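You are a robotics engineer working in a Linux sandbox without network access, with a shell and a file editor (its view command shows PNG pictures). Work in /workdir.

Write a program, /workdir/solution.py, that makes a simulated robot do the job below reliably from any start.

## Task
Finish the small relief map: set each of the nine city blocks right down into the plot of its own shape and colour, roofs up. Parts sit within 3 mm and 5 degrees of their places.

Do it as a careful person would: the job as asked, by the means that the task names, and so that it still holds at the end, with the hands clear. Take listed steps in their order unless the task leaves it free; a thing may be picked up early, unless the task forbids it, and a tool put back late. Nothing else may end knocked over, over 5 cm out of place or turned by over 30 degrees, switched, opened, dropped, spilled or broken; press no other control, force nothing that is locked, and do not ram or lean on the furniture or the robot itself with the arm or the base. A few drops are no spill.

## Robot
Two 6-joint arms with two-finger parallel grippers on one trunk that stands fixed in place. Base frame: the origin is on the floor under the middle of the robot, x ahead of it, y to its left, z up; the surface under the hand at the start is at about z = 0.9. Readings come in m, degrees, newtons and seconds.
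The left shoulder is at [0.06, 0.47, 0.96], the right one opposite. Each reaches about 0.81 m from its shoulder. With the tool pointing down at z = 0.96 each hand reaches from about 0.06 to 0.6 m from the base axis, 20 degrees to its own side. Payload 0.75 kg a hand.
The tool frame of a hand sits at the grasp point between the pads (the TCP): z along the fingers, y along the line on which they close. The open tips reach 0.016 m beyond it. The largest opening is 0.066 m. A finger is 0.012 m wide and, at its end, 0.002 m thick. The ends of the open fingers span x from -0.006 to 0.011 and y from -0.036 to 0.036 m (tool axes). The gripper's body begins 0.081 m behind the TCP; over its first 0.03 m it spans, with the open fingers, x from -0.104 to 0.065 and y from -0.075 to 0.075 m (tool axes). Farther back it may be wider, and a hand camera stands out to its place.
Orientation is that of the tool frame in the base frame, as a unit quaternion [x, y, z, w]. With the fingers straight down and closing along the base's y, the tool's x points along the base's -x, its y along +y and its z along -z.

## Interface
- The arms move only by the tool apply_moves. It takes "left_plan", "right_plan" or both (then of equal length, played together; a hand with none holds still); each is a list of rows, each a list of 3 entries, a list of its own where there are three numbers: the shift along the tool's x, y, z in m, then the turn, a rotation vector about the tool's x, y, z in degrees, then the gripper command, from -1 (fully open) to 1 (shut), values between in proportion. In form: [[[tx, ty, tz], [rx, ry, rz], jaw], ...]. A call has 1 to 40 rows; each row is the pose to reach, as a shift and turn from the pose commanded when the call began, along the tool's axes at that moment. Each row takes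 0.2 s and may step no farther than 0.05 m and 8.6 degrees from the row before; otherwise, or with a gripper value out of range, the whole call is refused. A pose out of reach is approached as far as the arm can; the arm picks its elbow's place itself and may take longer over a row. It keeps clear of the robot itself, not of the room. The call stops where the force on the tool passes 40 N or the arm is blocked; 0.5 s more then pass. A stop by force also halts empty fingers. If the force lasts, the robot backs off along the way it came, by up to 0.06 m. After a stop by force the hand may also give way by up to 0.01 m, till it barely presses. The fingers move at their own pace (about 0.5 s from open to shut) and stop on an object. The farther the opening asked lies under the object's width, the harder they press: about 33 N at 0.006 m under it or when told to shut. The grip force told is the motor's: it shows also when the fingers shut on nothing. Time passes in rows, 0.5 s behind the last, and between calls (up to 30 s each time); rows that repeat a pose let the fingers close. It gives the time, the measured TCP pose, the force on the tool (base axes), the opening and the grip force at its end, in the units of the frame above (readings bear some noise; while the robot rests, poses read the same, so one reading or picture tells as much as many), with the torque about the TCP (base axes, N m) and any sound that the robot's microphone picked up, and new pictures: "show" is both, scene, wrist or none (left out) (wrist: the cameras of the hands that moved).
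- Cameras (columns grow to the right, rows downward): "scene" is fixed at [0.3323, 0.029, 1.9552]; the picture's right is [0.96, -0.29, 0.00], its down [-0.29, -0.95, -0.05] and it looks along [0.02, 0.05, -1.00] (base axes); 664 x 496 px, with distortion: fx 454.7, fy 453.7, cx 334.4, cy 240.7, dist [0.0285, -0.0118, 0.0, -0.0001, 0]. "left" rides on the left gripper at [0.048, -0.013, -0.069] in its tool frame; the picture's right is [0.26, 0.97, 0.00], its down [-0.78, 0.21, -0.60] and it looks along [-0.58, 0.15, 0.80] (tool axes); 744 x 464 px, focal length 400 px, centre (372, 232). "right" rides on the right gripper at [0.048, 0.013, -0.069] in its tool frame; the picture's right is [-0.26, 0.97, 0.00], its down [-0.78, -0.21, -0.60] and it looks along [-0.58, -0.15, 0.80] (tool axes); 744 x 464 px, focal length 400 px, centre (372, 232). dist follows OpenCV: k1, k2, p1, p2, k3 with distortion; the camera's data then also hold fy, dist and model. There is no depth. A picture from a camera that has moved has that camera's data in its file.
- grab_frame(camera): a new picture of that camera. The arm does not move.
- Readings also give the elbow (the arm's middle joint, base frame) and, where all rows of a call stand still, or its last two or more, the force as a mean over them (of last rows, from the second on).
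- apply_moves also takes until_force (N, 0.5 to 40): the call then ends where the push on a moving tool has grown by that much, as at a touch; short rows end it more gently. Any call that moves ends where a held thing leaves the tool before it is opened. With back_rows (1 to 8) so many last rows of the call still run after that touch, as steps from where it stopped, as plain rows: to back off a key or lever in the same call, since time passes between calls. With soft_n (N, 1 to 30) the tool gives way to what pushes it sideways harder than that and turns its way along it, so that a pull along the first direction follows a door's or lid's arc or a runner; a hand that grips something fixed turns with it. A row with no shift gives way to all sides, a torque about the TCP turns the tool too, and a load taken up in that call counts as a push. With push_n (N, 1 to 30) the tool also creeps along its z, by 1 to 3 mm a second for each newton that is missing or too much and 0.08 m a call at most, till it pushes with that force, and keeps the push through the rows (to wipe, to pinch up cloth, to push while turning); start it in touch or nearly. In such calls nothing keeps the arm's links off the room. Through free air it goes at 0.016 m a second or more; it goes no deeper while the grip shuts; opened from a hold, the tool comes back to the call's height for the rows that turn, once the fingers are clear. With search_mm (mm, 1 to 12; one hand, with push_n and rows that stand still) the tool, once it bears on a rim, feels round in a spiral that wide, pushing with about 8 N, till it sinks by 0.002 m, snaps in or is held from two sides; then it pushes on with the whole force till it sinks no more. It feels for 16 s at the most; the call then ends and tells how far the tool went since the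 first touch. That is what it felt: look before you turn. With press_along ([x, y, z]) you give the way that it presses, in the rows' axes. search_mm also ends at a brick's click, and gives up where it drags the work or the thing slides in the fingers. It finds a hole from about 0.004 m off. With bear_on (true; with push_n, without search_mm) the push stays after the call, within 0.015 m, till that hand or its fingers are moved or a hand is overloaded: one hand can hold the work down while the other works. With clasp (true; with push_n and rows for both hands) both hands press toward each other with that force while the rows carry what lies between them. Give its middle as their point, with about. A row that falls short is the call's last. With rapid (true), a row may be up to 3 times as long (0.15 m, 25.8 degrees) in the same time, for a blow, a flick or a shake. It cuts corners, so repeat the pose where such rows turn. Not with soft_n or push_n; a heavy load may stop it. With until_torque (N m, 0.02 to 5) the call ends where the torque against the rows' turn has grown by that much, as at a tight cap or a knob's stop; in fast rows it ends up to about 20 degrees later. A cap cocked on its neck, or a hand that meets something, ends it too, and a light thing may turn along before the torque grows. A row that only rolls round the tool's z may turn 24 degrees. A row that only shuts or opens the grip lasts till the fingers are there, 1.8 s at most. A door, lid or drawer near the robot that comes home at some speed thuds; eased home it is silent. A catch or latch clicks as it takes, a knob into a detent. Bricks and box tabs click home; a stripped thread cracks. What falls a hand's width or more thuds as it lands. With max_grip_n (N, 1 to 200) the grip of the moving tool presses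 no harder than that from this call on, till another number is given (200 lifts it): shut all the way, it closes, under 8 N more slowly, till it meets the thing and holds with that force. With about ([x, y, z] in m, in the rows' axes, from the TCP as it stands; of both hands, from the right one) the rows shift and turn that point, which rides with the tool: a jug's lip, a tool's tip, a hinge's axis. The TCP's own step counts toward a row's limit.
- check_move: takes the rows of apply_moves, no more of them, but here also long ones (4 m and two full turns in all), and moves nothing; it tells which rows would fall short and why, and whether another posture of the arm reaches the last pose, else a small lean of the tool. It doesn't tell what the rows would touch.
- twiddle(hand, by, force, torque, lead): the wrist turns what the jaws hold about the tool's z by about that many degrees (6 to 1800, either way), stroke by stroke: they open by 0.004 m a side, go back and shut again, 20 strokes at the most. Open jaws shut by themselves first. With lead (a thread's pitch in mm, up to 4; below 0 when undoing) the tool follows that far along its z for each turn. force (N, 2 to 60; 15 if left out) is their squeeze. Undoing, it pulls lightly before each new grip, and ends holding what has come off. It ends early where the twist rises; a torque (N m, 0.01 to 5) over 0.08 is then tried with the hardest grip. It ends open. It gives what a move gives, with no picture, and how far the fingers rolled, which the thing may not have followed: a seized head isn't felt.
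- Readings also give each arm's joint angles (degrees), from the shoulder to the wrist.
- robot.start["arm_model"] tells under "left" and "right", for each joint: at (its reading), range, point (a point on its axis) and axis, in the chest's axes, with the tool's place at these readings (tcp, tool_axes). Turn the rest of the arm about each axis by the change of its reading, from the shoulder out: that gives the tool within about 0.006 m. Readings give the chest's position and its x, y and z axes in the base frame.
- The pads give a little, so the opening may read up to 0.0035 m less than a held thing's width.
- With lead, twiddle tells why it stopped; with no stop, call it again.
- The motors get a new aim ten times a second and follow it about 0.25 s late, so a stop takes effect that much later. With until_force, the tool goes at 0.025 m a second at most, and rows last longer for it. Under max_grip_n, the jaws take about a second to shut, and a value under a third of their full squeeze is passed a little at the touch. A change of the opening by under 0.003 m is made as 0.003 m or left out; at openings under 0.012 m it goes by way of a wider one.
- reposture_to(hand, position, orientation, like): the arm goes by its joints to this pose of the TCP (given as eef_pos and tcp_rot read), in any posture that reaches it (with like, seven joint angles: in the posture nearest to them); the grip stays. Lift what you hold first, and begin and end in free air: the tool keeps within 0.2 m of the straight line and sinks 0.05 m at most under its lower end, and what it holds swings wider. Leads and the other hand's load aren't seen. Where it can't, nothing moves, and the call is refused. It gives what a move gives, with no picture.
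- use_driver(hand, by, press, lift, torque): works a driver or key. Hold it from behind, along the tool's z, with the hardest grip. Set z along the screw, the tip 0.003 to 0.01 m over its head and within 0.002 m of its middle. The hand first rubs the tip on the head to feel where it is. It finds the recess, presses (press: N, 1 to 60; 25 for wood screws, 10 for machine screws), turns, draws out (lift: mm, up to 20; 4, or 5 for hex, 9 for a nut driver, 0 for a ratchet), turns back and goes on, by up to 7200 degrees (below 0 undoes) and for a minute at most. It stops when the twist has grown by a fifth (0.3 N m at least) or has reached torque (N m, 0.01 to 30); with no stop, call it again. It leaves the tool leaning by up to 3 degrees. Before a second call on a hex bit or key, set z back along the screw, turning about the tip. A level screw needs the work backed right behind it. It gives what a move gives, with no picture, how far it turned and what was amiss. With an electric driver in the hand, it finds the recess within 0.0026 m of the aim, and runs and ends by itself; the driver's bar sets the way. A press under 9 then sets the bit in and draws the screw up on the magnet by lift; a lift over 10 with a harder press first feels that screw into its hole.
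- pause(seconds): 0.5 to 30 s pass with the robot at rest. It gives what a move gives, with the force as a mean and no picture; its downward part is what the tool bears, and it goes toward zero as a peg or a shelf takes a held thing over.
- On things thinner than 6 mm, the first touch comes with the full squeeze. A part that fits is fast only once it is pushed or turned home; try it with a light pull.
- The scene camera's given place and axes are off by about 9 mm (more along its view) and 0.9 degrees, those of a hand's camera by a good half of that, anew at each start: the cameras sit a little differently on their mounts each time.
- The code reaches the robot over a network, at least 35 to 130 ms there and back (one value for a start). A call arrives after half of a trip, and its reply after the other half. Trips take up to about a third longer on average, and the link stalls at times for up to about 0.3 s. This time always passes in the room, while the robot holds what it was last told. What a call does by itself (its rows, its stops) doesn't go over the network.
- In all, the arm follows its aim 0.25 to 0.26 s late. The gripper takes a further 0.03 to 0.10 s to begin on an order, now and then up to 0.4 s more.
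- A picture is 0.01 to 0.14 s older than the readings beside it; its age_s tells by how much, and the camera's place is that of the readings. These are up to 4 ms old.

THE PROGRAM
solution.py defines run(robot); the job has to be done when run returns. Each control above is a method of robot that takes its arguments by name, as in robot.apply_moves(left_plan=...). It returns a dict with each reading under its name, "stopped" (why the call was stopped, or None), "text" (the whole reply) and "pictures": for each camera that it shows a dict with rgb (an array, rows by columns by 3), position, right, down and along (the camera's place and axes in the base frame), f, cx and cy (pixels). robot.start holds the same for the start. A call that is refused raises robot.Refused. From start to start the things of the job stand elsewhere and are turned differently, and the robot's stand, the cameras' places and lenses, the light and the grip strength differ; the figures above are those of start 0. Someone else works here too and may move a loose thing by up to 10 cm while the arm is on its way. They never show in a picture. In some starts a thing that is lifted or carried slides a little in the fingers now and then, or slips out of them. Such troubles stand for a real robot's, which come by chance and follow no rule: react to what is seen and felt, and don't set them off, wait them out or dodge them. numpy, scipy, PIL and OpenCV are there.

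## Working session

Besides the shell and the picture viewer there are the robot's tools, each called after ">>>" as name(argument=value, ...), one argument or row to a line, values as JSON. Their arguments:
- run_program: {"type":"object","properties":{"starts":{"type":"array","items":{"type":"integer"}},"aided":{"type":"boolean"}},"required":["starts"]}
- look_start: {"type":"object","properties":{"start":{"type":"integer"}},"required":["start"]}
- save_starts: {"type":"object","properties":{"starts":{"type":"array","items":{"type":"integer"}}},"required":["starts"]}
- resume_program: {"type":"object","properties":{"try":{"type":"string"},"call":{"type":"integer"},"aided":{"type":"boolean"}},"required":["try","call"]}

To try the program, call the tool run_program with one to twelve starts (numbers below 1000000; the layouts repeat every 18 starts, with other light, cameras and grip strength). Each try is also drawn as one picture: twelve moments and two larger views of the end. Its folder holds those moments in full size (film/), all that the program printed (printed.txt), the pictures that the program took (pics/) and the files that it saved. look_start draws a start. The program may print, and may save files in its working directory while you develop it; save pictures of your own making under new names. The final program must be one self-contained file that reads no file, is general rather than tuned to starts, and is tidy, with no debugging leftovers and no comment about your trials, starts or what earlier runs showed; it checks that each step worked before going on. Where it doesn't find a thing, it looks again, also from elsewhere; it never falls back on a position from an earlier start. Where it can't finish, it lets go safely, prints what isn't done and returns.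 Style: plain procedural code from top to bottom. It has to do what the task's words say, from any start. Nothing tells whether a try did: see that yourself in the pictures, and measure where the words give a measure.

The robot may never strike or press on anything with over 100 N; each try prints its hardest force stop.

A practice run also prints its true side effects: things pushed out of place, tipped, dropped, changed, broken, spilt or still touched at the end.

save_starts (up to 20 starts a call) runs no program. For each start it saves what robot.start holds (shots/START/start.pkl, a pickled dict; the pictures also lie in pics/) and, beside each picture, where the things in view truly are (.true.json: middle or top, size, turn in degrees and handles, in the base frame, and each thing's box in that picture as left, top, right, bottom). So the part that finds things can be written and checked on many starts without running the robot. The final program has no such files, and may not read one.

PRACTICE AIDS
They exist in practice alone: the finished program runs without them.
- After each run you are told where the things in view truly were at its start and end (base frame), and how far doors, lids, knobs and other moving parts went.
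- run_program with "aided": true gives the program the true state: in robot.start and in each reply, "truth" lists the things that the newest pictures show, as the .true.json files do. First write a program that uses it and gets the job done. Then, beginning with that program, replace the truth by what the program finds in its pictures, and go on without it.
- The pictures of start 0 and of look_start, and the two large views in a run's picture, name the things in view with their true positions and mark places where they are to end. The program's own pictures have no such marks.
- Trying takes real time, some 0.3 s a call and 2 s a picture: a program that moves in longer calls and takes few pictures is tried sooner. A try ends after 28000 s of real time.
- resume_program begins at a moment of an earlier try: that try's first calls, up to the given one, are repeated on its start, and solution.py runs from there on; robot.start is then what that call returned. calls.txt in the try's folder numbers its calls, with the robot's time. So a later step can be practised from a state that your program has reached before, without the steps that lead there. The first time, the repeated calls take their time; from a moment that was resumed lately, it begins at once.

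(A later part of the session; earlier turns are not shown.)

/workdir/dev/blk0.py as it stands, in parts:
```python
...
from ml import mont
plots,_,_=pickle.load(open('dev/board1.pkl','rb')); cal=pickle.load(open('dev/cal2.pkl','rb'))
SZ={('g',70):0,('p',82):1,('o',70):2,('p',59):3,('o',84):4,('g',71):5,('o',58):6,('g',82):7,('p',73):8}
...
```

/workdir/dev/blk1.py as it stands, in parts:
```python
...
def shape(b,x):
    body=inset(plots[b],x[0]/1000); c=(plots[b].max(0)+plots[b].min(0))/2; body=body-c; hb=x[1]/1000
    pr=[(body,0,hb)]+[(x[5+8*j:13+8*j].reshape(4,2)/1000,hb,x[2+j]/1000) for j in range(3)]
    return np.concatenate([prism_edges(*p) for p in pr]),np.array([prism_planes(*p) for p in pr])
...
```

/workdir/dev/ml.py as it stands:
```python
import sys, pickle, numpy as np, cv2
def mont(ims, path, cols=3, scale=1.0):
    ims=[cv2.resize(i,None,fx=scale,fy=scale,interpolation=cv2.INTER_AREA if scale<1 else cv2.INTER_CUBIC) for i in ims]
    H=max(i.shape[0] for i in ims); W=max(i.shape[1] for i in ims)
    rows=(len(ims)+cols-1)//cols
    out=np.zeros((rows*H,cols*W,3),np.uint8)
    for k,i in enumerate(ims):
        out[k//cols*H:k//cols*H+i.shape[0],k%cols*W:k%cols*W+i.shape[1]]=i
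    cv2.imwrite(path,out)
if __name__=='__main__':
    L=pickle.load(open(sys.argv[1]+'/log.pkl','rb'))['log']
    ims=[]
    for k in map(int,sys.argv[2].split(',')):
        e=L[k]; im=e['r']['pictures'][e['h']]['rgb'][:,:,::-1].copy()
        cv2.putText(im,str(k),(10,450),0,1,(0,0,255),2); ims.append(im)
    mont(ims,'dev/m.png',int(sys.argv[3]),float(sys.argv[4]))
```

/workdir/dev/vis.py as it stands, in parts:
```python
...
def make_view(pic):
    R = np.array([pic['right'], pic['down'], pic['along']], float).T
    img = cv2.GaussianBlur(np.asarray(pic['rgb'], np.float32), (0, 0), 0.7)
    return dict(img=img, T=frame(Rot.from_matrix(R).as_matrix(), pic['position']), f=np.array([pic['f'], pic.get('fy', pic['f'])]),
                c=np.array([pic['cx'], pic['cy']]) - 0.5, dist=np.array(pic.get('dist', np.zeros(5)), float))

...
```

```bash
cd /workdir; df -h . | tail -1; ls runs/004_start2 runs/004_start2/pics | head -30; du -sh runs/*; mkdir -p src; cat > src/a_model.py <<'E'
"""Finish the relief map: set the nine city blocks into their plots.

The scene camera finds the board and the blocks. Each arm is calibrated on the
board, and every grasp and every insertion is aimed with the hand's camera.
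Poses are 4 x 4 matrices in metres; angles are in degrees.
"""
import math

import cv2
import numpy as np
from scipy.spatial.transform import Rotation

HANDS = ('left', 'right')
TABLE = 0.9

# The board and its blocks, in mm about the board's middle.
FRAME = [-105.9, -85.9, 105.9, -85.9, 105.9, 85.9, -105.9, 85.9]
STREET, FLOOR, PLAY = 0.0188, 0.0121, 0.00045
PLOTS = [
    # colour, body height, corners, then height and corners of each roof
    ('grey', 18.3, [-96.1, 43.6, -53.8, 36.5, -24.3, 76.1, -96.1, 76.1],
     [[22.6, -91.7, 47.3, -76.5, 44.7, -67.0, 71.6, -91.8, 71.6],
      [23.6, -73.6, 44.2, -55.7, 41.3, -48.3, 51.2, -69.9, 53.2],
      [21.1, -68.8, 55.9, -46.0, 54.4, -33.2, 71.6, -62.3, 71.5]]),
    ('pink', 20.1, [-44.3, 35.6, 39.1, 28.8, 15.4, 76.1, -14.0, 76.1],
     [[24.9, -36.1, 39.3, -2.3, 36.5, 0.5, 71.6, -11.3, 72.0],
      [24.8, 3.2, 36.1, 31.4, 33.8, 25.6, 48.3, 2.9, 49.9],
      [23.0, 2.9, 53.5, 22.4, 52.4, 12.8, 71.7, 2.6, 71.7]]),
    ('orange', 18.3, [48.7, 28.0, 96.1, 24.5, 96.1, 76.1, 24.7, 76.1],
     [[22.4, 51.5, 32.1, 74.1, 30.2, 65.3, 71.8, 31.6, 71.8],
      [23.0, 77.3, 30.1, 91.8, 29.0, 91.9, 50.2, 73.7, 50.9],
      [21.6, 73.0, 55.0, 91.8, 54.5, 91.8, 71.7, 70.1, 71.8]]),
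    ('pink', 20.1, [-96.1, -33.5, -35.7, -26.6, -55.2, 28.4, -96.1, 35.2],
     [[24.3, -91.9, -28.6, -61.8, -25.2, -71.8, 26.7, -91.8, 30.1],
      [24.4, -57.8, -24.7, -41.7, -22.8, -48.2, -4.6, -62.2, -5.1],
      [23.0, -63.3, 0.2, -49.9, 0.3, -58.5, 24.5, -69.1, 26.2]]),
    ('orange', 18.3, [-27.3, -25.6, 13.6, -21.2, 39.0, 20.5, -46.1, 27.4],
     [[21.3, -24.3, -20.9, -13.4, -19.7, -17.7, 20.7, -39.7, 22.5],
      [21.4, -10.5, -19.4, 11.0, -17.0, 23.2, 2.9, -11.3, 4.1],
      [23.4, -11.5, 8.1, 25.3, 6.4, 31.7, 16.8, -11.9, 20.3]]),
    ('grey', 20.1, [23.9, -20.1, 96.1, -12.4, 96.1, 16.2, 48.3, 19.7],
     [[24.5, 32.3, -14.7, 61.1, -11.6, 70.6, 13.6, 50.5, 15.1],
      [22.0, 66.0, -11.0, 91.5, -8.3, 91.6, 0.6, 69.5, -0.3],
      [24.4, 70.2, 2.1, 91.6, 2.7, 91.6, 12.1, 73.8, 13.4]]),
    ('orange', 18.3, [-96.1, -76.1, -58.6, -76.1, -37.4, -35.1, -96.1, -41.8],
     [[22.9, -91.7, -71.7, -81.5, -71.8, -76.1, -43.9, -91.8, -45.7],
      [22.2, -79.0, -71.8, -61.2, -71.6, -55.2, -60.0, -76.6, -61.2],
      [20.5, -75.8, -58.4, -53.5, -56.8, -45.1, -40.3, -72.3, -43.5]]),
    ('grey', 20.1, [-49.3, -76.1, 33.8, -76.1, 13.5, -29.5, -27.4, -33.9],
     [[22.4, -41.9, -71.8, -11.8, -71.7, -9.3, -36.6, -24.4, -38.3],
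      [24.4, -6.1, -71.7, 26.9, -71.5, 19.7, -55.0, -6.2, -55.9],
      [22.2, -6.2, -52.2, 17.9, -51.2, 10.4, -34.3, -6.4, -36.3]]),
    ('pink', 18.3, [42.8, -76.1, 96.1, -76.1, 96.1, -20.7, 22.1, -28.6],
     [[21.6, 45.7, -71.7, 65.3, -71.6, 55.5, -29.4, 28.5, -32.3],
      [22.1, 69.0, -71.7, 91.7, -71.7, 91.7, -50.7, 65.2, -52.2],
      [22.6, 64.3, -48.0, 91.7, -46.0, 91.7, -25.5, 60.6, -28.8]]),
]
# Hues as log(red / green), log(blue / green), and how far they may stray.
HUES = {'grey': (0.0, 0.0, 0.16), 'pink': (0.5, 0.3, 0.3), 'orange': (0.45, -0.58, 0.28), 'table': (0.19, -0.23, 0.14)}

# The arms: joints are azimuth, shoulder, elbow, roll, pitch and turn.
SHOULDERS = {'left': np.array([0.06, 0.47, 0.96]), 'right': np.array([0.06, -0.47, 0.96])}
UPPER_ARM, FOREARM, HAND, CRANK = 0.3059, 0.3, 0.1997, 11.31
JOINT_LOW = np.array([-150, -100, 24, -130, 12, -170])
JOINT_HIGH = np.array([150, 67, 170, 130, 123, 170])
FINGERTIP = np.array([0.00355, 0.0, 0.0154])
OPEN = 0.066


# ---------------------------------------------------------------- geometry

def frame(rotation=np.eye(3), place=(0, 0, 0)):
    T = np.eye(4)
    T[:3, :3] = rotation
    T[:3, 3] = place
    return T


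def shift(x, y, z):
    return frame(place=(x, y, z))


def turn(axis, angle):
    i, j = {'x': (1, 2), 'y': (2, 0), 'z': (0, 1)}[axis]
    T = np.eye(4)
    T[i, i] = T[j, j] = math.cos(math.radians(angle))
    T[j, i] = math.sin(math.radians(angle))
    T[i, j] = -T[j, i]
    return T


def inverse(T):
    return frame(T[:3, :3].T, -T[:3, :3].T @ T[:3, 3])


def apply(T, points):
    return points @ T[:3, :3].T + T[:3, 3]


def twist(vector):
    return frame(Rotation.from_rotvec(vector[3:]).as_matrix(), vector[:3])


def untwist(T):
    return np.r_[T[:3, 3], Rotation.from_matrix(T[:3, :3]).as_rotvec()]


def heading(T):
    return math.degrees(math.atan2(T[1, 0], T[0, 0]))


def lean(T):
    return math.degrees(math.acos(min(T[2, 2], 1.0)))


def lying(x, y, yaw):
    return shift(x, y, TABLE) @ turn('z', yaw)


def unit(vector):
    return vector / (np.linalg.norm(vector, axis=-1, keepdims=True) + 1e-12)


def ring(quad, z):
    corners = np.c_[quad, np.full(len(quad), z)]
    return np.stack([corners, np.roll(corners, -1, 0)], 1)


def prism(quad, bottom, top):
    """The six planes (n, d) of a prism; inside it, n . p < d."""
    sides = unit(np.roll(quad, -1, 0) - quad)
    normals = np.c_[sides[:, 1], -sides[:, 0]]
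    return np.vstack([np.c_[normals, np.zeros(4), (normals * quad).sum(1)], [0, 0, 1, top], [0, 0, -1, -bottom]])


def moved(T, solids, grow=0.0):
    normals = solids[..., :3] @ T[:3, :3].T
    return np.concatenate([normals, (solids[..., 3] + normals @ T[:3, 3] + grow)[..., None]], -1)


def inset(quad, margin):
    planes = prism(quad, 0, 1)[:4]
    return np.array([np.linalg.solve(planes[[i - 1, i], :2], planes[[i - 1, i], 3] - margin) for i in range(4)])


def corners_of(numbers):
    return np.reshape(numbers, (4, 2)) / 1000


# ---------------------------------------------------------------- models

def block_model(colour, height, plot, roofs):
    """A block about the middle of its underside; 'seat' is its place on the board."""
    moments = cv2.moments(np.float32(plot).reshape(4, 2))
    middle = np.array([moments['m10'], moments['m01']]) / moments['m00'] / 1000
    quad, top = inset(corners_of(plot), PLAY) - middle, height / 1000
    roofs = [(corners_of(roof[1:]) - middle, roof[0] / 1000) for roof in roofs]
    uprights = np.stack([ring(quad, 0)[:, 0], ring(quad, top)[:, 0]], 1)
    return dict(colour=colour, quad=quad, top=top, seat=shift(*middle, FLOOR), contrast='any',
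                edges=np.concatenate([ring(quad, top), ring(quad, 0), uprights] + [ring(*roof) for roof in roofs]),
                solids=np.array([prism(quad, 0, top)] + [prism(roof, top, z) for roof, z in roofs]),
                patch=np.c_[np.concatenate([quad * 0.75, (quad + np.roll(quad, 1, 0)) * 0.37, quad * 0.3]), np.full(12, top)])


def board_model():
    """The board about the middle of its underside; the streets lie to the left of every edge."""
    quad = corners_of(FRAME)
    edges = [ring(quad, STREET)] + [ring(corners_of(plot[2])[::-1], STREET) for plot in PLOTS]
    return dict(colour=None, quad=quad, top=STREET, contrast='light', edges=np.concatenate(edges),
                solids=prism(quad, 0, STREET)[None])


def finger_model(width):
    """The ends of the two fingers in the tool frame."""
    edges, solids = [], []
    for side in (1, -1):
        y = width * 500
        outline = np.array([[[-13.8, y + 3.4, -19.6], [-1.35, y, 15.4]], [[-1.35, y, 15.4], [8.45, y, 15.4]],
                            [[8.45, y + 2.05, 15.4], [15.6, y + 17.05, -19.6]]]) * [1, side, 1]
        edges.append(outline[:, ::side])
        inner = [0, -side, -0.099, -y - 1.52]
        solids.append([[0, 0, 1, 15.4], [0, 0, -1, 55], [1, 0, 0.204, 11.59], [-1, 0, 0.356, 6.83], inner,
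                       [0, side, 0.429, y + 8.66]])
        solids.append([[0.5, 0, 1, -14], [0, 0, -1, 55], [1, 0, 0, 24], [-1, 0, 0, 2], inner, [0, side, 0, y + 27]])
    solids = np.array(solids) * [1, 1, 1, 0.001]
    return dict(contrast='dark', edges=np.concatenate(edges) / 1000,
                solids=solids / np.linalg.norm(solids[..., :3], axis=2, keepdims=True))


BLOCKS = [block_model(*plot) for plot in PLOTS]
BOARD = board_model()
NOTHING = np.zeros((0, 6, 4))


def forward(hand, q):
    base = frame(place=SHOULDERS[hand]) @ turn('z', q[0])
    elbow = base @ turn('y', q[1] + CRANK) @ shift(0, 0, UPPER_ARM)
    wrist = elbow @ turn('y', q[2] - CRANK) @ shift(0, 0, FOREARM)
    return wrist @ turn('z', q[3]) @ turn('y', q[4]) @ turn('z', q[5]) @ shift(0, 0, HAND)


def joints(hand, T):
    """Joint angles for a tool pose; beyond its reach the arm is stretched toward it."""
    wrist = T[:3, 3] - HAND * T[:3, 2] - SHOULDERS[hand]
    span = min(math.sqrt(wrist @ wrist), UPPER_ARM + FOREARM - 1e-6)
    azimuth = math.degrees(math.atan2(wrist[1], wrist[0]))
    bend = math.acos((span ** 2 - UPPER_ARM ** 2 - FOREARM ** 2) / (2 * UPPER_ARM * FOREARM))
    rise = math.acos((span ** 2 + UPPER_ARM ** 2 - FOREARM ** 2) / (2 * UPPER_ARM * span))
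    shoulder = math.degrees(math.atan2(math.hypot(wrist[0], wrist[1]), wrist[2]) - rise) - CRANK
    elbow = math.degrees(bend) + CRANK
    M = (turn('z', azimuth) @ turn('y', shoulder + elbow))[:3, :3].T @ T[:3, :3]
    wrist_angles = math.atan2(M[1, 2], M[0, 2]), math.acos(min(M[2, 2], 1.0)), math.atan2(M[2, 1], -M[2, 0])
    return np.array([azimuth, shoulder, elbow, *map(math.degrees, wrist_angles)])
E
cat > src/b_vision.py <<'E'


# ---------------------------------------------------------------- vision

def make_view(picture):
    axes = np.array([picture['right'], picture['down'], picture['along']], float).T
    image = cv2.GaussianBlur(np.asarray(picture['rgb'], np.float32), (0, 0), 0.7)
    return dict(image=image, pose=frame(Rotation.from_matrix(axes).as_matrix(), picture['position']),
                focal=np.array([picture['f'], picture.get('fy', picture['f'])]), fingers=NOTHING,
                centre=np.array([picture['cx'], picture['cy']]) - 0.5, dist=np.array(picture.get('dist', np.zeros(5))))


def project(view, points):
    """Pixels of points given in the camera's frame."""
    rays = points[..., :2] / np.maximum(points[..., 2:], 1e-3)
    k = view['dist']
    if k.any():
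        r2 = np.minimum((rays ** 2).sum(-1, keepdims=True), 2.0)
        rays = rays * (1 + r2 * (k[0] + r2 * (k[1] + r2 * k[4])))
    return rays * view['focal'] + view['centre']


def sample(image, pixels):
    flat = pixels.reshape(-1, 2).astype(np.float32)
    padded = np.pad(flat, ((0, 1024 - len(flat) % 1024), (0, 0))).reshape(-1, 1024, 2)
    values = cv2.remap(image, padded, None, cv2.INTER_LINEAR, borderMode=cv2.BORDER_REPLICATE)
    return values.reshape((-1,) + image.shape[2:])[:len(flat)].reshape(pixels.shape[:-1] + image.shape[2:])


def in_picture(view, pixels):
    return ((pixels > 3) & (pixels < np.array(view['image'].shape[1::-1]) - 4)).all(-1)


def likeness(rgb, colour):
    """From 1 where the hue is that colour's to -1 where it is not."""
    logs = np.log(rgb + 4)
    red, blue, spread = HUES[colour]
    away = np.hypot(logs[..., 0] - logs[..., 1] - red, logs[..., 2] - logs[..., 1] - blue) / spread
    return np.where(rgb.max(-1) > 70, np.clip(3 - 3.2 * away, -1, 1), -1).astype(np.float32)


def hidden(points, solids):
    """Which camera-frame points lie in or behind one of the convex solids."""
    slope = np.einsum('pi,sfi->psf', points, solids[..., :3])
    t = solids[..., 3] / np.where(np.abs(slope) < 1e-12, 1e-12, slope)
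    return (np.where(slope < 0, t, 0).max(2) < np.minimum(np.where(slope >= 0, t, 1).min(2), 1)).any(1)


def edge_points(view, model, T, others, step):
    """Points in sight on the model's edges, with their directions, for the camera-frame pose T."""
    starts, sides = model['edges'][:, 0], model['edges'][:, 1] - model['edges'][:, 0]
    counts = np.maximum((np.linalg.norm(sides, axis=1) / step).astype(int), 1)
    edge = np.repeat(np.arange(len(starts)), counts)
    part = (np.arange(len(edge)) - np.repeat(np.cumsum(counts) - counts, counts) + 1) / (counts[edge] + 1)
    points = starts[edge] + part[:, None] * sides[edge]
    seen = apply(T, points)
    solids = np.concatenate([moved(T, model['solids'], -0.0002), others])
    keep = in_picture(view, project(view, seen)) & ~hidden(seen, solids)
    return points[keep], unit(sides[edge[keep]])


def cross_directions(view, T, points, directions):
    pixels = project(view, apply(T, points))
    along = unit(project(view, apply(T, points + 0.0005 * directions)) - pixels)
    return pixels, np.c_[-along[:, 1], along[:, 0]]


def find_edges(view, contrast, pixels, normals, reach):
    """The likeliest edge across each pixel: how far off it lies and how sharp it is."""
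    steps = np.arange(-reach - 2, reach + 3)
    sideways = np.array([-1.5, 0, 1.5])[:, None] * (normals @ [[0, -1], [1, 0]])[:, None, None]
    profile = sample(view['image'], pixels[:, None, None] + steps[:, None, None] * normals[:, None, None] + sideways).mean(2)
    if contrast == 'light':
        profile = profile.min(2, keepdims=True)
    if contrast == 'dark':
        profile = 60 * np.log(profile.max(2, keepdims=True) + 10)
    slope = (profile[:, 2:] - profile[:, :-2]) / 2
    slope = np.linalg.norm(slope, axis=2) / 1.5 if contrast == 'any' else slope[..., 0]
    middle, steps = slope[:, 1:-1], steps[2:-2]
    peak = (middle >= slope[:, :-2]) & (middle >= slope[:, 2:])
    merit = peak * np.sqrt(np.maximum(middle, 0)) * np.exp(-0.5 * (steps / reach) ** 2)
    best, row = merit.argmax(1), np.arange(len(slope))
    a, b, c = slope[row, best], slope[row, best + 1], slope[row, best + 2]
    offsets = steps[best] + np.clip(0.5 * (a - c) / np.minimum(a - 2 * b + c, -1e-6), -0.5, 0.5)
    return offsets, np.where(merit[row, best] > 0, b, 0)


def doubt(mm, degrees):
    """Information matrix of a pose that is known so well."""
    return np.diag(1 / np.r_[np.ones(3) * mm / 1000, np.radians(np.ones(3) * degrees)] ** 2)


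def fit(view, model, pose, prior, slack=0.003, others=NOTHING):
    """Draw a pose onto the picture's edges. Returns it with the share of edges that agree."""
    to_camera = inverse(view['pose'])
    start = T = to_camera @ pose
    others = np.concatenate([view['fingers'], moved(to_camera, others, 0.0005)])
    pixel = max(np.linalg.norm(T[:3, 3]), 0.06) / view['focal'][0]
    first = max(slack / pixel, 2.0)
    for reach in np.geomspace(first, 2, 3 + int(2 * math.log2(first / 2))).round().astype(int):
        points, directions = edge_points(view, model, T, others, min(5 * pixel, 0.004))
        if len(points) < 15:
            return pose, 0.0
        pixels, normals = cross_directions(view, T, points, directions)
        offsets, sharpness = find_edges(view, model['contrast'], pixels, normals, reach)
        targets, scale = pixels + offsets[:, None] * normals, max(reach / 3, 0.7)
        for _ in range(4):
            seen = apply(T, points)
            errors = ((targets - project(view, seen)) * normals).sum(1)
            weights = 0.1 * np.clip(sharpness / 6, 0, 1) ** 2 / (1 + (errors / scale) ** 2) ** 2 / scale ** 2
            gain = normals * view['focal'] / seen[:, 2:]
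            gain = np.c_[gain, -(gain * seen[:, :2]).sum(1) / seen[:, 2]] @ T[:3, :3]
            jacobian = np.c_[gain, np.cross(points, gain)]
            pull = jacobian.T @ (weights * errors) + prior @ untwist(inverse(T) @ start)
            T = T @ twist(np.linalg.solve(jacobian.T @ (jacobian * weights[:, None]) + prior, pull))
    return view['pose'] @ T, float(np.mean(np.clip(sharpness / 3, 0, 1) / (1 + (errors / 1.0) ** 4)))


def plane_grid(half_x, half_y, cell, z):
    x, y = np.meshgrid(np.arange(-half_x, half_x + 1) * cell, np.arange(-half_y, half_y + 1) * cell)
    return np.dstack([x, y, np.full(x.shape, z)])


def search(view, model, pose, span, yaws, cell, count=1):
    """The best matches among the poses that are shifted and turned in the plane of the given one."""
    T = inverse(view['pose']) @ pose
    radius = int(np.linalg.norm(model['quad'], axis=1).max() / cell) + 8
    spans = (np.ones(2) * span / cell).astype(int)
    seen = apply(T, plane_grid(*(spans + radius), cell, model['top']))
    pixels = project(view, seen)
    blur = 0.4 * cell * view['focal'][0] / np.linalg.norm(T[:3, 3])
    flat = sample(cv2.GaussianBlur(view['image'], (0, 0), blur), pixels)
    usable = cv2.erode(np.uint8(in_picture(view, pixels) & (flat.max(2) > 60)), np.ones((3, 3)))
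    slope = (cv2.Sobel(flat, cv2.CV_32F, 1, 0) + 1j * cv2.Sobel(flat, cv2.CV_32F, 0, 1)) / 8
    if model['colour']:
        field = (slope ** 2).mean(2)
        field, hue = field / (np.abs(field) + 40), likeness(flat, model['colour'])
    else:
        field = np.take_along_axis(slope, flat.argmin(2)[..., None], 2)[..., 0]
        field, hue = field / (np.abs(field) + 5), np.zeros(flat.shape[:2])
    layers = cv2.GaussianBlur(np.float32(np.dstack([field.real, field.imag, hue]) * usable[..., None]), (0, 0), 0.7)
    eye = inverse(T)[:3, 3]
    best, best_yaw = np.full(2 * spans[::-1] + 1, -9.0), np.zeros(2 * spans[::-1] + 1)
    for yaw in yaws:
        points, directions = edge_points(view, model, T @ turn('z', yaw), NOTHING, 1.5 * cell)
        level = directions[:, 2] == 0
        points, directions = apply(turn('z', yaw), points[level]), apply(turn('z', yaw), directions[level])
        points = eye + (points - eye) * ((model['top'] - eye[2]) / (points[:, 2:] - eye[2]))
        across = (1j * directions[:, 0] - directions[:, 1]) ** (2 if model['colour'] else 1)
        marks = np.c_[across.real, across.imag, np.zeros(len(points))] / max(len(points), 1)
        if model['colour']:
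            points = np.r_[points, apply(turn('z', yaw), model['patch'])]
            marks = np.r_[marks, np.tile([0, 0, 0.4 / len(model['patch'])], (len(model['patch']), 1))]
        column, row = np.clip((points[:, :2] / cell).round().astype(int) + radius, 0, 2 * radius).T
        template = np.zeros((2 * radius + 1, 2 * radius + 1, 3), np.float32)
        np.add.at(template, (row, column), marks)
        scores = cv2.matchTemplate(layers, template, cv2.TM_CCORR)
        best, best_yaw = np.maximum(best, scores), np.where(scores > best, yaw, best_yaw)
    rows, columns = np.nonzero(best >= cv2.dilate(best, np.ones((7, 7))))
    order = np.argsort(-best[rows, columns])[:count]
    return [(best[r, c], pose @ shift((c - spans[0]) * cell, (r - spans[1]) * cell, 0) @ turn('z', best_yaw[r, c]))
            for r, c in zip(rows[order], columns[order])]
E
cat > dev/lib.py <<'E'
import sys,pickle,json,glob,time
sys.path.insert(0,'/workdir/dev')
for _f in sorted(glob.glob('/workdir/src/[a-y]_*.py')): exec(compile(open(_f).read(),_f,'exec'))
from ml import mont
np.set_printoptions(precision=2,suppress=True,linewidth=190)
SZ={('g',70):0,('p',82):1,('o',70):2,('p',59):3,('o',84):4,('g',71):5,('o',58):6,('g',82):7,('p',73):8}
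def truth_poses(things):
    out={}
    for t in things:
        if 'board' in t['name']: out['board']=lying(*t['centre'][:2],t['yaw'])
        if 'block' in t['name'] and 'size' in t and (t['name'][0],round(t['size'][0]*1000)) in SZ:
            b=SZ[t['name'][0],round(t['size'][0]*1000)]; q=BLOCKS[b]['quad']
            out[b]=lying(*t['centre'][:2],t['yaw'])@shift(*(-(q.max(0)+q.min(0))/2),0)
    return out
def draw(view,model,pose,im=None,col=(0,255,0),z=1,others=NOTHING):
    if im is None: im=cv2.resize(view['image'][:,:,::-1].astype(np.uint8),None,fx=z,fy=z,interpolation=cv2.INTER_CUBIC)
    T=inverse(view['pose'])@pose
    P,_=edge_points(view,model,T,np.concatenate([view['fingers'],moved(inverse(view['pose']),others)]),3*np.linalg.norm(T[:3,3])/400/z)
    for u in project(view,apply(T,P)):
        u=(u+0.5)*z-0.5; cv2.circle(im,(int(round(u[0])),int(round(u[1]))),0,col,-1)
    return im
def diff(A,B):
    v=untwist(inverse(A)@B); return np.r_[v[:3]*1000,np.degrees(v[3:])]
E
cat > dev/t_scene.py <<'E'
exec(open('/workdir/dev/lib.py').read())
ims=[]
for s in range(18):
    st=pickle.load(open(f'shots/{s}/start.pkl','rb')); tr=truth_poses(json.load(open(f'shots/{s}/pics/000_scene.true.json'))['things'])
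    v=make_view(st['pictures']['scene']); t0=time.time()
    c=search(v,BOARD,lying(0.48,0,0),(0.3,0.5),range(0,360,3),0.003,2)
    T,sup=fit(v,BOARD,c[0][1],doubt([5,5,3],[.3,.3,3]),0.005)
    print(s,'board %.2f %.2f sup %.2f'%(c[0][0],c[1][0],sup),diff(tr['board'],T),'%.1fs'%(time.time()-t0))
    v['pose']=tr['board']@inverse(lying(*T[:2,3],heading(T)))@v['pose']
    im=draw(v,BOARD,tr['board'],z=2); t0=time.time(); line=''
    for b in range(9):
        c=search(v,BLOCKS[b],lying(0.5,0,0),(0.3,0.62),range(0,360,8),0.003,6); res=[]
        for sc,P in c:
            sc2,P=search(v,BLOCKS[b],P,0.008,range(-8,9,4),0.002)[0]
            P,sup=fit(v,BLOCKS[b],P,doubt([3,3,1],[.3,.3,5]),0.003); res.append((sc2,sc,sup,P))
        res.sort(key=lambda r:-r[0]-0.5*r[2])
        d=diff(tr[b],res[0][3]) if b in tr else np.full(6,np.nan)
        ok=np.hypot(d[0],d[1])<12 and abs(d[5])<10
        line+=' %d:%s(%.2f,%.2f|%.2f,%.2f)'%(b,'ok' if ok else 'hid' if b not in tr else 'BAD',res[0][0],res[0][2],res[1][0],res[1][2])
        draw(v,BLOCKS[b],res[0][3],im,(0,255,0) if ok else (0,0,255),z=2)
    print(line,'%.1fs'%(time.time()-t0)); ims.append(im)
mont(ims[:4],'dev/m.png',2,0.7)
E
python dev/t_scene.py
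```

```text
/dev/vda        252G  2.1G   80G   3% /
runs/004_start2:
calls.txt
film
film.png
log.pkl
pics
printed.txt
solution.py

runs/004_start2/pics:
000_left.json
000_left.png
000_right.json
000_right.png
000_scene.json
000_scene.png
005_right.json
005_right.png
005_scene.json
005_scene.png
006_right.json
006_right.png
007_right.json
007_right.png
008_right.json
008_right.png
010_right.json
010_right.png
011_right.json
011_right.png
1.3M	runs/002_start1
77M	runs/003_start7
137M	runs/004_start11
123M	runs/004_start2
117M	runs/004_start3
18M	runs/005_start10
17M	runs/005_start13
0 board 0.76 0.36 sup 0.00 [ 0.97  4.79  0.03 -0.    0.   -1.28] 1.0s
 0:ok(0.88,0.79|0.74,0.65) 1:ok(1.09,0.67|0.84,0.50) 2:ok(0.96,0.68|0.58,0.48) 3:ok(1.10,0.70|0.87,0.50) 4:ok(0.81,0.59|0.64,0.41) 5:ok(0.77,0.72|0.78,0.71) 6:ok(0.72,0.62|0.71,0.53) 7:ok(0.73,0.67|0.67,0.47) 8:ok(1.17,0.60|0.83,0.57) 4.3s
1 board 0.75 0.36 sup 0.37 [ 27.   -12.45  -0.43   0.01  -0.     1.7 ] 1.1s
 0:ok(1.10,0.72|0.90,0.57) 1:ok(1.11,0.70|0.83,0.45) 2:ok(1.15,0.79|0.68,0.44) 3:ok(1.10,0.73|0.89,0.52) 4:ok(1.04,0.81|0.72,0.44) 5:ok(1.01,0.64|0.97,0.70) 6:ok(1.06,0.68|0.79,0.53) 7:ok(1.07,0.71|0.91,0.65) 8:ok(1.19,0.72|0.79,0.56) 4.1s
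2 board 0.69 0.35 sup 0.42 [-4.84 -5.96  0.35  0.   -0.   -1.02] 1.0s
 0:ok(1.05,0.77|0.92,0.55) 1:ok(1.15,0.72|0.84,0.44) 2:ok(1.10,0.74|0.68,0.49) 3:ok(1.15,0.78|0.88,0.44) 4:ok(1.05,0.80|0.70,0.41) 5:ok(1.03,0.67|0.90,0.58) 6:ok(1.01,0.86|0.79,0.50) 7:ok(1.11,0.72|0.87,0.62) 8:ok(1.15,0.64|0.84,0.44) 3.9s
3 board 0.67 0.36 sup 0.25 [ 0.91 11.63 -0.19 -0.01  0.   -0.36] 0.9s
 0:BAD(1.05,0.56|0.96,0.60) 1:ok(1.06,0.66|0.84,0.43) 2:ok(1.14,0.63|0.72,0.42) 3:ok(1.11,0.73|0.79,0.32) 4:ok(1.05,0.66|0.73,0.37) 5:ok(1.06,0.71|0.92,0.48) 6:ok(1.06,0.67|0.85,0.50) 7:ok(1.06,0.66|0.88,0.57) 8:ok(1.15,0.61|0.84,0.53) 3.9s
4 board 0.79 0.38 sup 0.00 [-12.95  -9.03  -0.01   0.     0.     0.01] 1.0s
 0:ok(1.14,0.75|0.94,0.61) 1:ok(1.06,0.69|0.83,0.43) 2:ok(1.10,0.78|0.79,0.42) 3:ok(1.03,0.72|0.90,0.52) 4:ok(1.14,0.69|0.70,0.51) 5:BAD(1.04,0.60|0.92,0.71) 6:ok(1.01,0.63|0.81,0.56) 7:ok(0.96,0.72|0.87,0.60) 8:ok(1.15,0.72|0.76,0.53) 4.1s
5 board 0.72 0.37 sup 0.43 [13.55  8.74  0.24 -0.   -0.   -0.36] 1.0s
 0:ok(1.05,0.65|0.91,0.63) 1:ok(1.08,0.65|0.79,0.47) 2:ok(0.91,0.71|0.39,0.38) 3:ok(1.10,0.68|0.88,0.47) 4:ok(0.52,0.65|0.51,0.44) 5:ok(1.01,0.75|0.96,0.59) 6:ok(0.86,0.67|0.62,0.55) 7:ok(1.03,0.69|0.85,0.62) 8:ok(1.13,0.62|0.76,0.49) 3.8s
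6 board 0.73 0.37 sup 0.47 [-6.12 16.29 -1.41  0.01 -0.01  0.1 ] 1.0s
 0:ok(1.10,0.67|0.91,0.66) 1:ok(1.05,0.76|0.82,0.45) 2:ok(1.12,0.71|0.59,0.41) 3:ok(1.05,0.76|0.85,0.50) 4:ok(0.90,0.64|0.72,0.41) 5:ok(1.02,0.75|0.95,0.49) 6:ok(1.04,0.67|0.81,0.45) 7:ok(1.04,0.75|0.86,0.50) 8:ok(1.18,0.70|0.77,0.43) 4.4s
7 board 0.70 0.34 sup 0.46 [-20.48  -7.61  -0.17  -0.     0.    -0.57] 1.1s
 0:ok(1.03,0.68|0.84,0.66) 1:BAD(0.85,0.54|0.77,0.55) 2:ok(1.12,0.75|0.78,0.46) 3:BAD(1.02,0.69|0.85,0.58) 4:ok(1.05,0.64|0.76,0.48) 5:BAD(0.93,0.61|0.84,0.68) 6:ok(1.03,0.69|0.84,0.53) 7:ok(0.98,0.66|0.80,0.63) 8:ok(1.15,0.71|0.84,0.58) 4.3s
8 board 0.75 0.36 sup 0.00 [10.06 11.95 -0.01 -0.   -0.    1.06] 1.0s
 0:ok(1.06,0.65|0.92,0.63) 1:ok(1.01,0.74|0.79,0.49) 2:ok(1.14,0.71|0.72,0.43) 3:ok(1.07,0.76|0.83,0.49) 4:ok(1.03,0.57|0.78,0.45) 5:ok(0.91,0.71|0.91,0.65) 6:ok(1.01,0.60|0.83,0.48) 7:ok(0.96,0.63|0.87,0.53) 8:ok(1.11,0.74|0.78,0.62) 4.1s
9 board 0.66 0.34 sup 0.36 [  9.12 -23.88   0.58  -0.    -0.    -0.74] 1.0s
 0:BAD(1.08,0.63|0.96,0.55) 1:ok(1.07,0.76|0.82,0.44) 2:BAD(1.15,0.76|0.63,0.52) 3:ok(1.06,0.71|0.91,0.55) 4:ok(0.92,0.67|0.76,0.44) 5:BAD(1.04,0.69|0.92,0.57) 6:BAD(1.04,0.72|0.80,0.53) 7:BAD(1.05,0.67|0.84,0.56) 8:ok(1.16,0.76|0.79,0.53) 4.1s
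10 board 0.71 0.34 sup 0.51 [-3.32  1.88 -0.26  0.01 -0.    0.77] 1.0s
 0:ok(1.08,0.63|0.91,0.66) 1:ok(1.00,0.68|0.76,0.43) 2:ok(0.79,0.69|0.52,0.43) 3:ok(0.96,0.67|0.85,0.50) 4:ok(0.81,0.59|0.41,0.51) 5:ok(0.98,0.67|0.93,0.65) 6:ok(0.85,0.64|0.62,0.52) 7:ok(1.02,0.61|0.88,0.50) 8:ok(1.09,0.66|0.76,0.49) 4.2s
11 board 0.74 0.37 sup 0.30 [-5.77 12.31 -0.3  -0.   -0.   -0.28] 1.1s
 0:ok(1.05,0.64|0.93,0.56) 1:ok(1.07,0.68|0.83,0.48) 2:ok(1.15,0.63|0.70,0.50) 3:ok(1.10,0.72|0.86,0.47) 4:ok(1.00,0.66|0.76,0.41) 5:ok(1.02,0.70|0.87,0.59) 6:ok(1.02,0.62|0.77,0.50) 7:ok(1.01,0.64|0.88,0.61) 8:ok(1.16,0.64|0.79,0.50) 4.4s
12 board 0.77 0.37 sup 0.00 [  6. -18.   0.   0.   0.   0.] 1.1s
 0:ok(1.01,0.69|0.91,0.65) 1:ok(1.01,0.71|0.79,0.43) 2:ok(1.13,0.70|0.73,0.40) 3:ok(0.98,0.72|0.82,0.50) 4:ok(1.04,0.59|0.77,0.43) 5:ok(0.95,0.75|0.98,0.68) 6:ok(1.06,0.70|0.82,0.49) 7:BAD(0.94,0.67|0.93,0.63) 8:ok(1.13,0.71|0.75,0.53) 4.5s
13 board 0.77 0.38 sup 0.00 [-6.21  7.43 -0.02  0.    0.    1.07] 1.1s
 0:ok(1.07,0.69|0.94,0.63) 1:ok(1.05,0.73|0.87,0.52) 2:ok(1.16,0.70|0.73,0.47) 3:ok(1.02,0.74|0.78,0.39) 4:ok(1.06,0.67|0.76,0.42) 5:ok(0.98,0.65|0.97,0.63) 6:ok(1.04,0.70|0.82,0.53) 7:ok(1.00,0.62|0.91,0.62) 8:ok(1.14,0.77|0.80,0.48) 4.5s
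14 board 0.73 0.37 sup 0.44 [-10.3    7.57  -0.72   0.01   0.01   0.44] 1.2s
 0:ok(0.98,0.68|0.97,0.62) 1:ok(1.14,0.68|0.80,0.44) 2:ok(1.06,0.75|0.67,0.55) 3:ok(1.14,0.67|0.78,0.43) 4:ok(1.00,0.80|0.68,0.48) 5:ok(1.04,0.77|0.92,0.58) 6:ok(0.98,0.78|0.72,0.54) 7:ok(1.07,0.69|0.84,0.49) 8:ok(1.09,0.70|0.82,0.51) 4.6s
15 board 0.69 0.34 sup 0.13 [-15.23  20.99  -0.3    0.    -0.    -2.45] 1.2s
 0:BAD(1.09,0.69|0.94,0.56) 1:ok(1.07,0.68|0.81,0.39) 2:BAD(1.12,0.66|0.76,0.40) 3:BAD(1.04,0.72|0.91,0.51) 4:BAD(1.02,0.58|0.75,0.43) 5:BAD(1.01,0.70|0.98,0.59) 6:BAD(1.01,0.67|0.82,0.48) 7:BAD(1.01,0.63|0.88,0.58) 8:ok(1.19,0.70|0.77,0.53) 4.8s
16 board 0.70 0.36 sup 0.48 [  6.89 -11.73  -0.32   0.01  -0.     0.6 ] 1.2s
 0:ok(1.10,0.68|0.92,0.62) 1:ok(1.04,0.77|0.84,0.40) 2:ok(1.11,0.80|0.76,0.44) 3:ok(1.06,0.80|0.85,0.58) 4:ok(1.07,0.76|0.69,0.45) 5:ok(0.95,0.73|0.97,0.57) 6:ok(1.03,0.67|0.80,0.47) 7:ok(0.93,0.70|0.87,0.55) 8:BAD(1.14,0.77|0.75,0.56) 4.6s
17 board 0.67 0.32 sup 0.03 [ 2.68 19.99 -0.06 -0.    0.   -2.06] 1.2s
 0:ok(1.04,0.65|0.88,0.61) 1:ok(1.03,0.70|0.84,0.39) 2:ok(1.08,0.70|0.76,0.48) 3:BAD(1.03,0.69|0.85,0.55) 4:ok(1.02,0.53|0.78,0.54) 5:BAD(0.93,0.62|0.94,0.59) 6:ok(0.99,0.63|0.82,0.51) 7:ok(0.96,0.57|0.84,0.55) 8:ok(1.13,0.67|0.72,0.44) 4.6s
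```

```bash
cd /workdir; sed -i 's/profile = profile.min(2, keepdims=True)/profile = -profile.min(2, keepdims=True)/' src/b_vision.py; python dev/t_scene.py | cut -c1-330 | awk '/board/{print; next} {n=gsub(/BAD/,"BAD"); if(n>0) print}'
cat > dev/t_fing.py <<'E'
exec(open('/workdir/dev/lib.py').read())
cal=pickle.load(open('dev/cal2.pkl','rb'))
D=pickle.load(open('runs/004_start11/log.pkl','rb'))
for e in D['log']:
    if e['tag']!='jaw': continue
    h=e['h']; v=make_view(e['r']['pictures'][h]); v['pose']=cal['004_start11',h][1]; m=finger_model(e['r'][h+'_width'])
    T=inverse(v['pose']); P,d=edge_points(v,m,T,NOTHING,0.003); px,n=cross_directions(v,T,P,d)
    print(h,e['jaw'],len(P),(sample(v['image'],px+4*n)-sample(v['image'],px-4*n))[:,1].round())
E
python dev/t_fing.py
```

```text
0 board 0.76 0.36 sup 0.99 [ 1.31  3.88 -0.49 -0.01 -0.01 -0.98] 1.1s
1 board 0.75 0.36 sup 0.96 [21.99 -5.07 -1.17 -0.01 -0.05  1.63] 1.1s
2 board 0.69 0.35 sup 0.95 [ 1.    1.42 -0.61  0.   -0.01 -0.95] 1.1s
3 board 0.67 0.36 sup 0.90 [-5.27  6.2  -2.39  0.02  0.03  0.69] 1.2s
4 board 0.79 0.38 sup 0.98 [-14.39  -8.35  -1.75  -0.03  -0.13  -0.23] 1.1s
 0:ok(1.16,0.74|0.94,0.57) 1:ok(1.05,0.69|0.83,0.42) 2:ok(1.10,0.77|0.79,0.39) 3:ok(1.03,0.72|0.91,0.53) 4:ok(1.16,0.69|0.71,0.49) 5:BAD(1.03,0.59|0.94,0.66) 6:ok(1.00,0.62|0.80,0.57) 7:ok(0.97,0.70|0.88,0.53) 8:ok(1.17,0.72|0.76,0.54) 4.3s
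5 board 0.72 0.37 sup 0.95 [17.34  0.77  3.38  0.01 -0.01 -0.14] 1.1s
6 board 0.73 0.37 sup 0.98 [-11.24   7.97   0.     0.04   0.02   0.28] 1.2s
7 board 0.70 0.34 sup 0.96 [-16.27 -16.44   0.31  -0.01   0.    -0.04] 1.2s
 0:ok(1.03,0.68|0.85,0.66) 1:BAD(0.84,0.54|0.79,0.55) 2:ok(1.11,0.74|0.78,0.46) 3:ok(1.03,0.69|0.84,0.59) 4:ok(1.04,0.63|0.75,0.50) 5:BAD(0.92,0.60|0.83,0.69) 6:ok(1.02,0.68|0.84,0.52) 7:ok(0.98,0.66|0.80,0.62) 8:ok(1.18,0.74|0.85,0.58) 4.9s
8 board 0.75 0.36 sup 0.97 [10.53 10.35 -1.46  0.07 -0.01  0.49] 1.2s
9 board 0.66 0.34 sup 0.76 [  4.24 -15.27   5.01  -0.14   0.02  -0.12] 1.2s
10 board 0.71 0.34 sup 0.98 [-6.97 10.22 -2.72  0.06 -0.03  0.47] 1.2s
11 board 0.74 0.37 sup 0.99 [-2.01  4.52 -0.37  0.01  0.01 -0.83] 1.2s
12 board 0.77 0.37 sup 0.92 [  7.2  -17.82   0.85   0.    -0.     0.29] 1.1s
 0:ok(1.02,0.69|0.92,0.66) 1:ok(1.01,0.70|0.79,0.42) 2:ok(1.14,0.68|0.73,0.41) 3:ok(0.98,0.72|0.83,0.51) 4:ok(1.04,0.59|0.76,0.42) 5:ok(0.94,0.74|0.97,0.68) 6:ok(1.06,0.69|0.82,0.49) 7:BAD(0.93,0.67|0.93,0.63) 8:ok(1.13,0.72|0.74,0.50) 4.4s
13 board 0.77 0.38 sup 0.97 [-5.82  8.88 -0.2   0.   -0.02  0.56] 1.1s
14 board 0.73 0.37 sup 0.97 [-6.02 -1.86 -6.66  0.08  0.11  0.52] 1.2s
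15 board 0.69 0.34 sup 0.91 [-8.77 22.01  3.13 -0.02 -0.03 -0.29] 1.2s
16 board 0.70 0.36 sup 0.91 [ 2.37 -3.39 -3.23  0.04 -0.11  0.21] 1.1s
17 board 0.67 0.32 sup 0.92 [ 2.05 15.77 -2.25  0.   -0.01 -0.35] 1.1s
 0:ok(1.06,0.64|0.89,0.63) 1:ok(1.04,0.69|0.85,0.39) 2:ok(1.09,0.70|0.76,0.48) 3:ok(1.04,0.69|0.85,0.56) 4:ok(1.03,0.58|0.78,0.52) 5:BAD(0.96,0.60|0.92,0.61) 6:ok(0.99,0.63|0.83,0.52) 7:ok(0.96,0.57|0.84,0.54) 8:ok(1.13,0.64|0.72,0.44) 4.6s
right -0.5 47 [-121. -123. -124. -125. -124.  -36.  -56.  -65.  -65.  -65.  -63.  -62.  -62.  -62.  -64.  -79.  -79.  -76.  -79.  -80.  -82.  -81.  -97.  -97.  -96.  -99.  -97.  -75. -162. -164. -161.
 -165. -164. -170.  -93.  -97.  -96.  -83.  -84.  -83.  -84.  -84.  -81.  -83.  -76.  -76.  -81.]
right 0 46 [-121. -126. -125. -127. -126.  -60.  -56.  -63.  -64.  -63.  -60.  -58.  -63.  -64.  -62.  -88.  -89.  -88.  -87.  -88.  -90.  -93. -104. -106. -105. -104. -100.  -72. -174. -172. -171.
 -171. -167. -179. -104. -104. -104.  -92.  -86.  -90.  -87.  -90.  -87.  -81.  -78.  -83.]
right 0.5 45 [-146. -155. -152. -155. -162. -110.  -85.  -95.  -80.  -60.  -57.  -56.  -59.  -63.  -90.  -91.  -92.  -92.  -90.  -93.  -93.  -95. -105. -105. -104. -105. -101.  -73. -176. -174. -172.
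 -175. -165. -188. -106. -106. -106.  -88.  -90.  -86.  -89.  -84.  -83.  -86.  -82.]
right 1 22 [-85. -86. -84. -86. -91. -87. -87. -41. -48.  -1. -14. -25. -26. -37. -49. -84. -86. -82. -81. -86. -85. -83.]
right -1 48 [-128. -130. -130. -130. -131.  -32.  -65.  -64.  -65.  -68.  -72.  -73.  -69.  -68.  -70.  -81.  -79.  -84.  -83.  -84.  -81.  -80.  -85.  -98. -101.  -97. -100.  -90. -125. -170. -169.
 -169. -173. -182. -176. -105. -104. -103.  -81.  -84.  -85.  -85.  -84.  -86.  -83.  -83.  -82.  -87.]
left -0.5 47 [-113. -124. -120. -119. -115. -114. -117. -117. -122. -128. -123. -119.  -56.  -57.  -61. -115. -112. -113. -115. -112. -113. -113. -118. -112. -105.  -28.  -28.  -34.  -39.  -45.  -56.
 -141. -136. -143. -139. -139. -138.  -29.  -37.  -36. -120. -125.  -79.  -92.  -21.  -16.  -43.]
left 0 44 [-127. -126. -113.  -83. -118. -113.  -54.  -61.  -60.  -58.  -62.  -62.  -59.  -55.  -62.  -64.  -65. -111. -114. -118. -115. -118. -115. -112.  -44.  -38.  -36.  -35.  -43.  -49. -121.
 -122. -129. -129. -128. -127.  -54.  -52.  -48.  -32.  -45.  -56.  -56.  -54.]
left 0.5 44 [-107.  -76. -162. -161. -161. -156.  -62.  -54.  -43.  -36.  -31.  -23.  -45.  -52.  -63.  -65.  -70.  -71.  -67.  -70. -119. -125. -127. -126.  -43.  -59. -109. -113. -138.  -78. -163.
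 -174. -172. -163. -160. -161.  -75.  -54.  -35.  -66.  -69.  -76.  -69.  -70.]
left 1 13 [-72. -72. -69. -70. -70. -66. -67. -72. -64. -68. -70. -69. -71.]
left -1 48 [-135. -133. -134. -132. -126. -125. -137. -137. -142. -143. -141. -137. -131. -132. -133. -123. -119. -125. -126. -125. -124. -120. -121. -119. -123. -134. -127.  -84. -104.  -72.  -74.
 -164. -160. -162. -161. -151. -152.  -32.  -71.  -85.  -60.  -61.  -63. -112. -103.  -80.  -71.  -59.]
```

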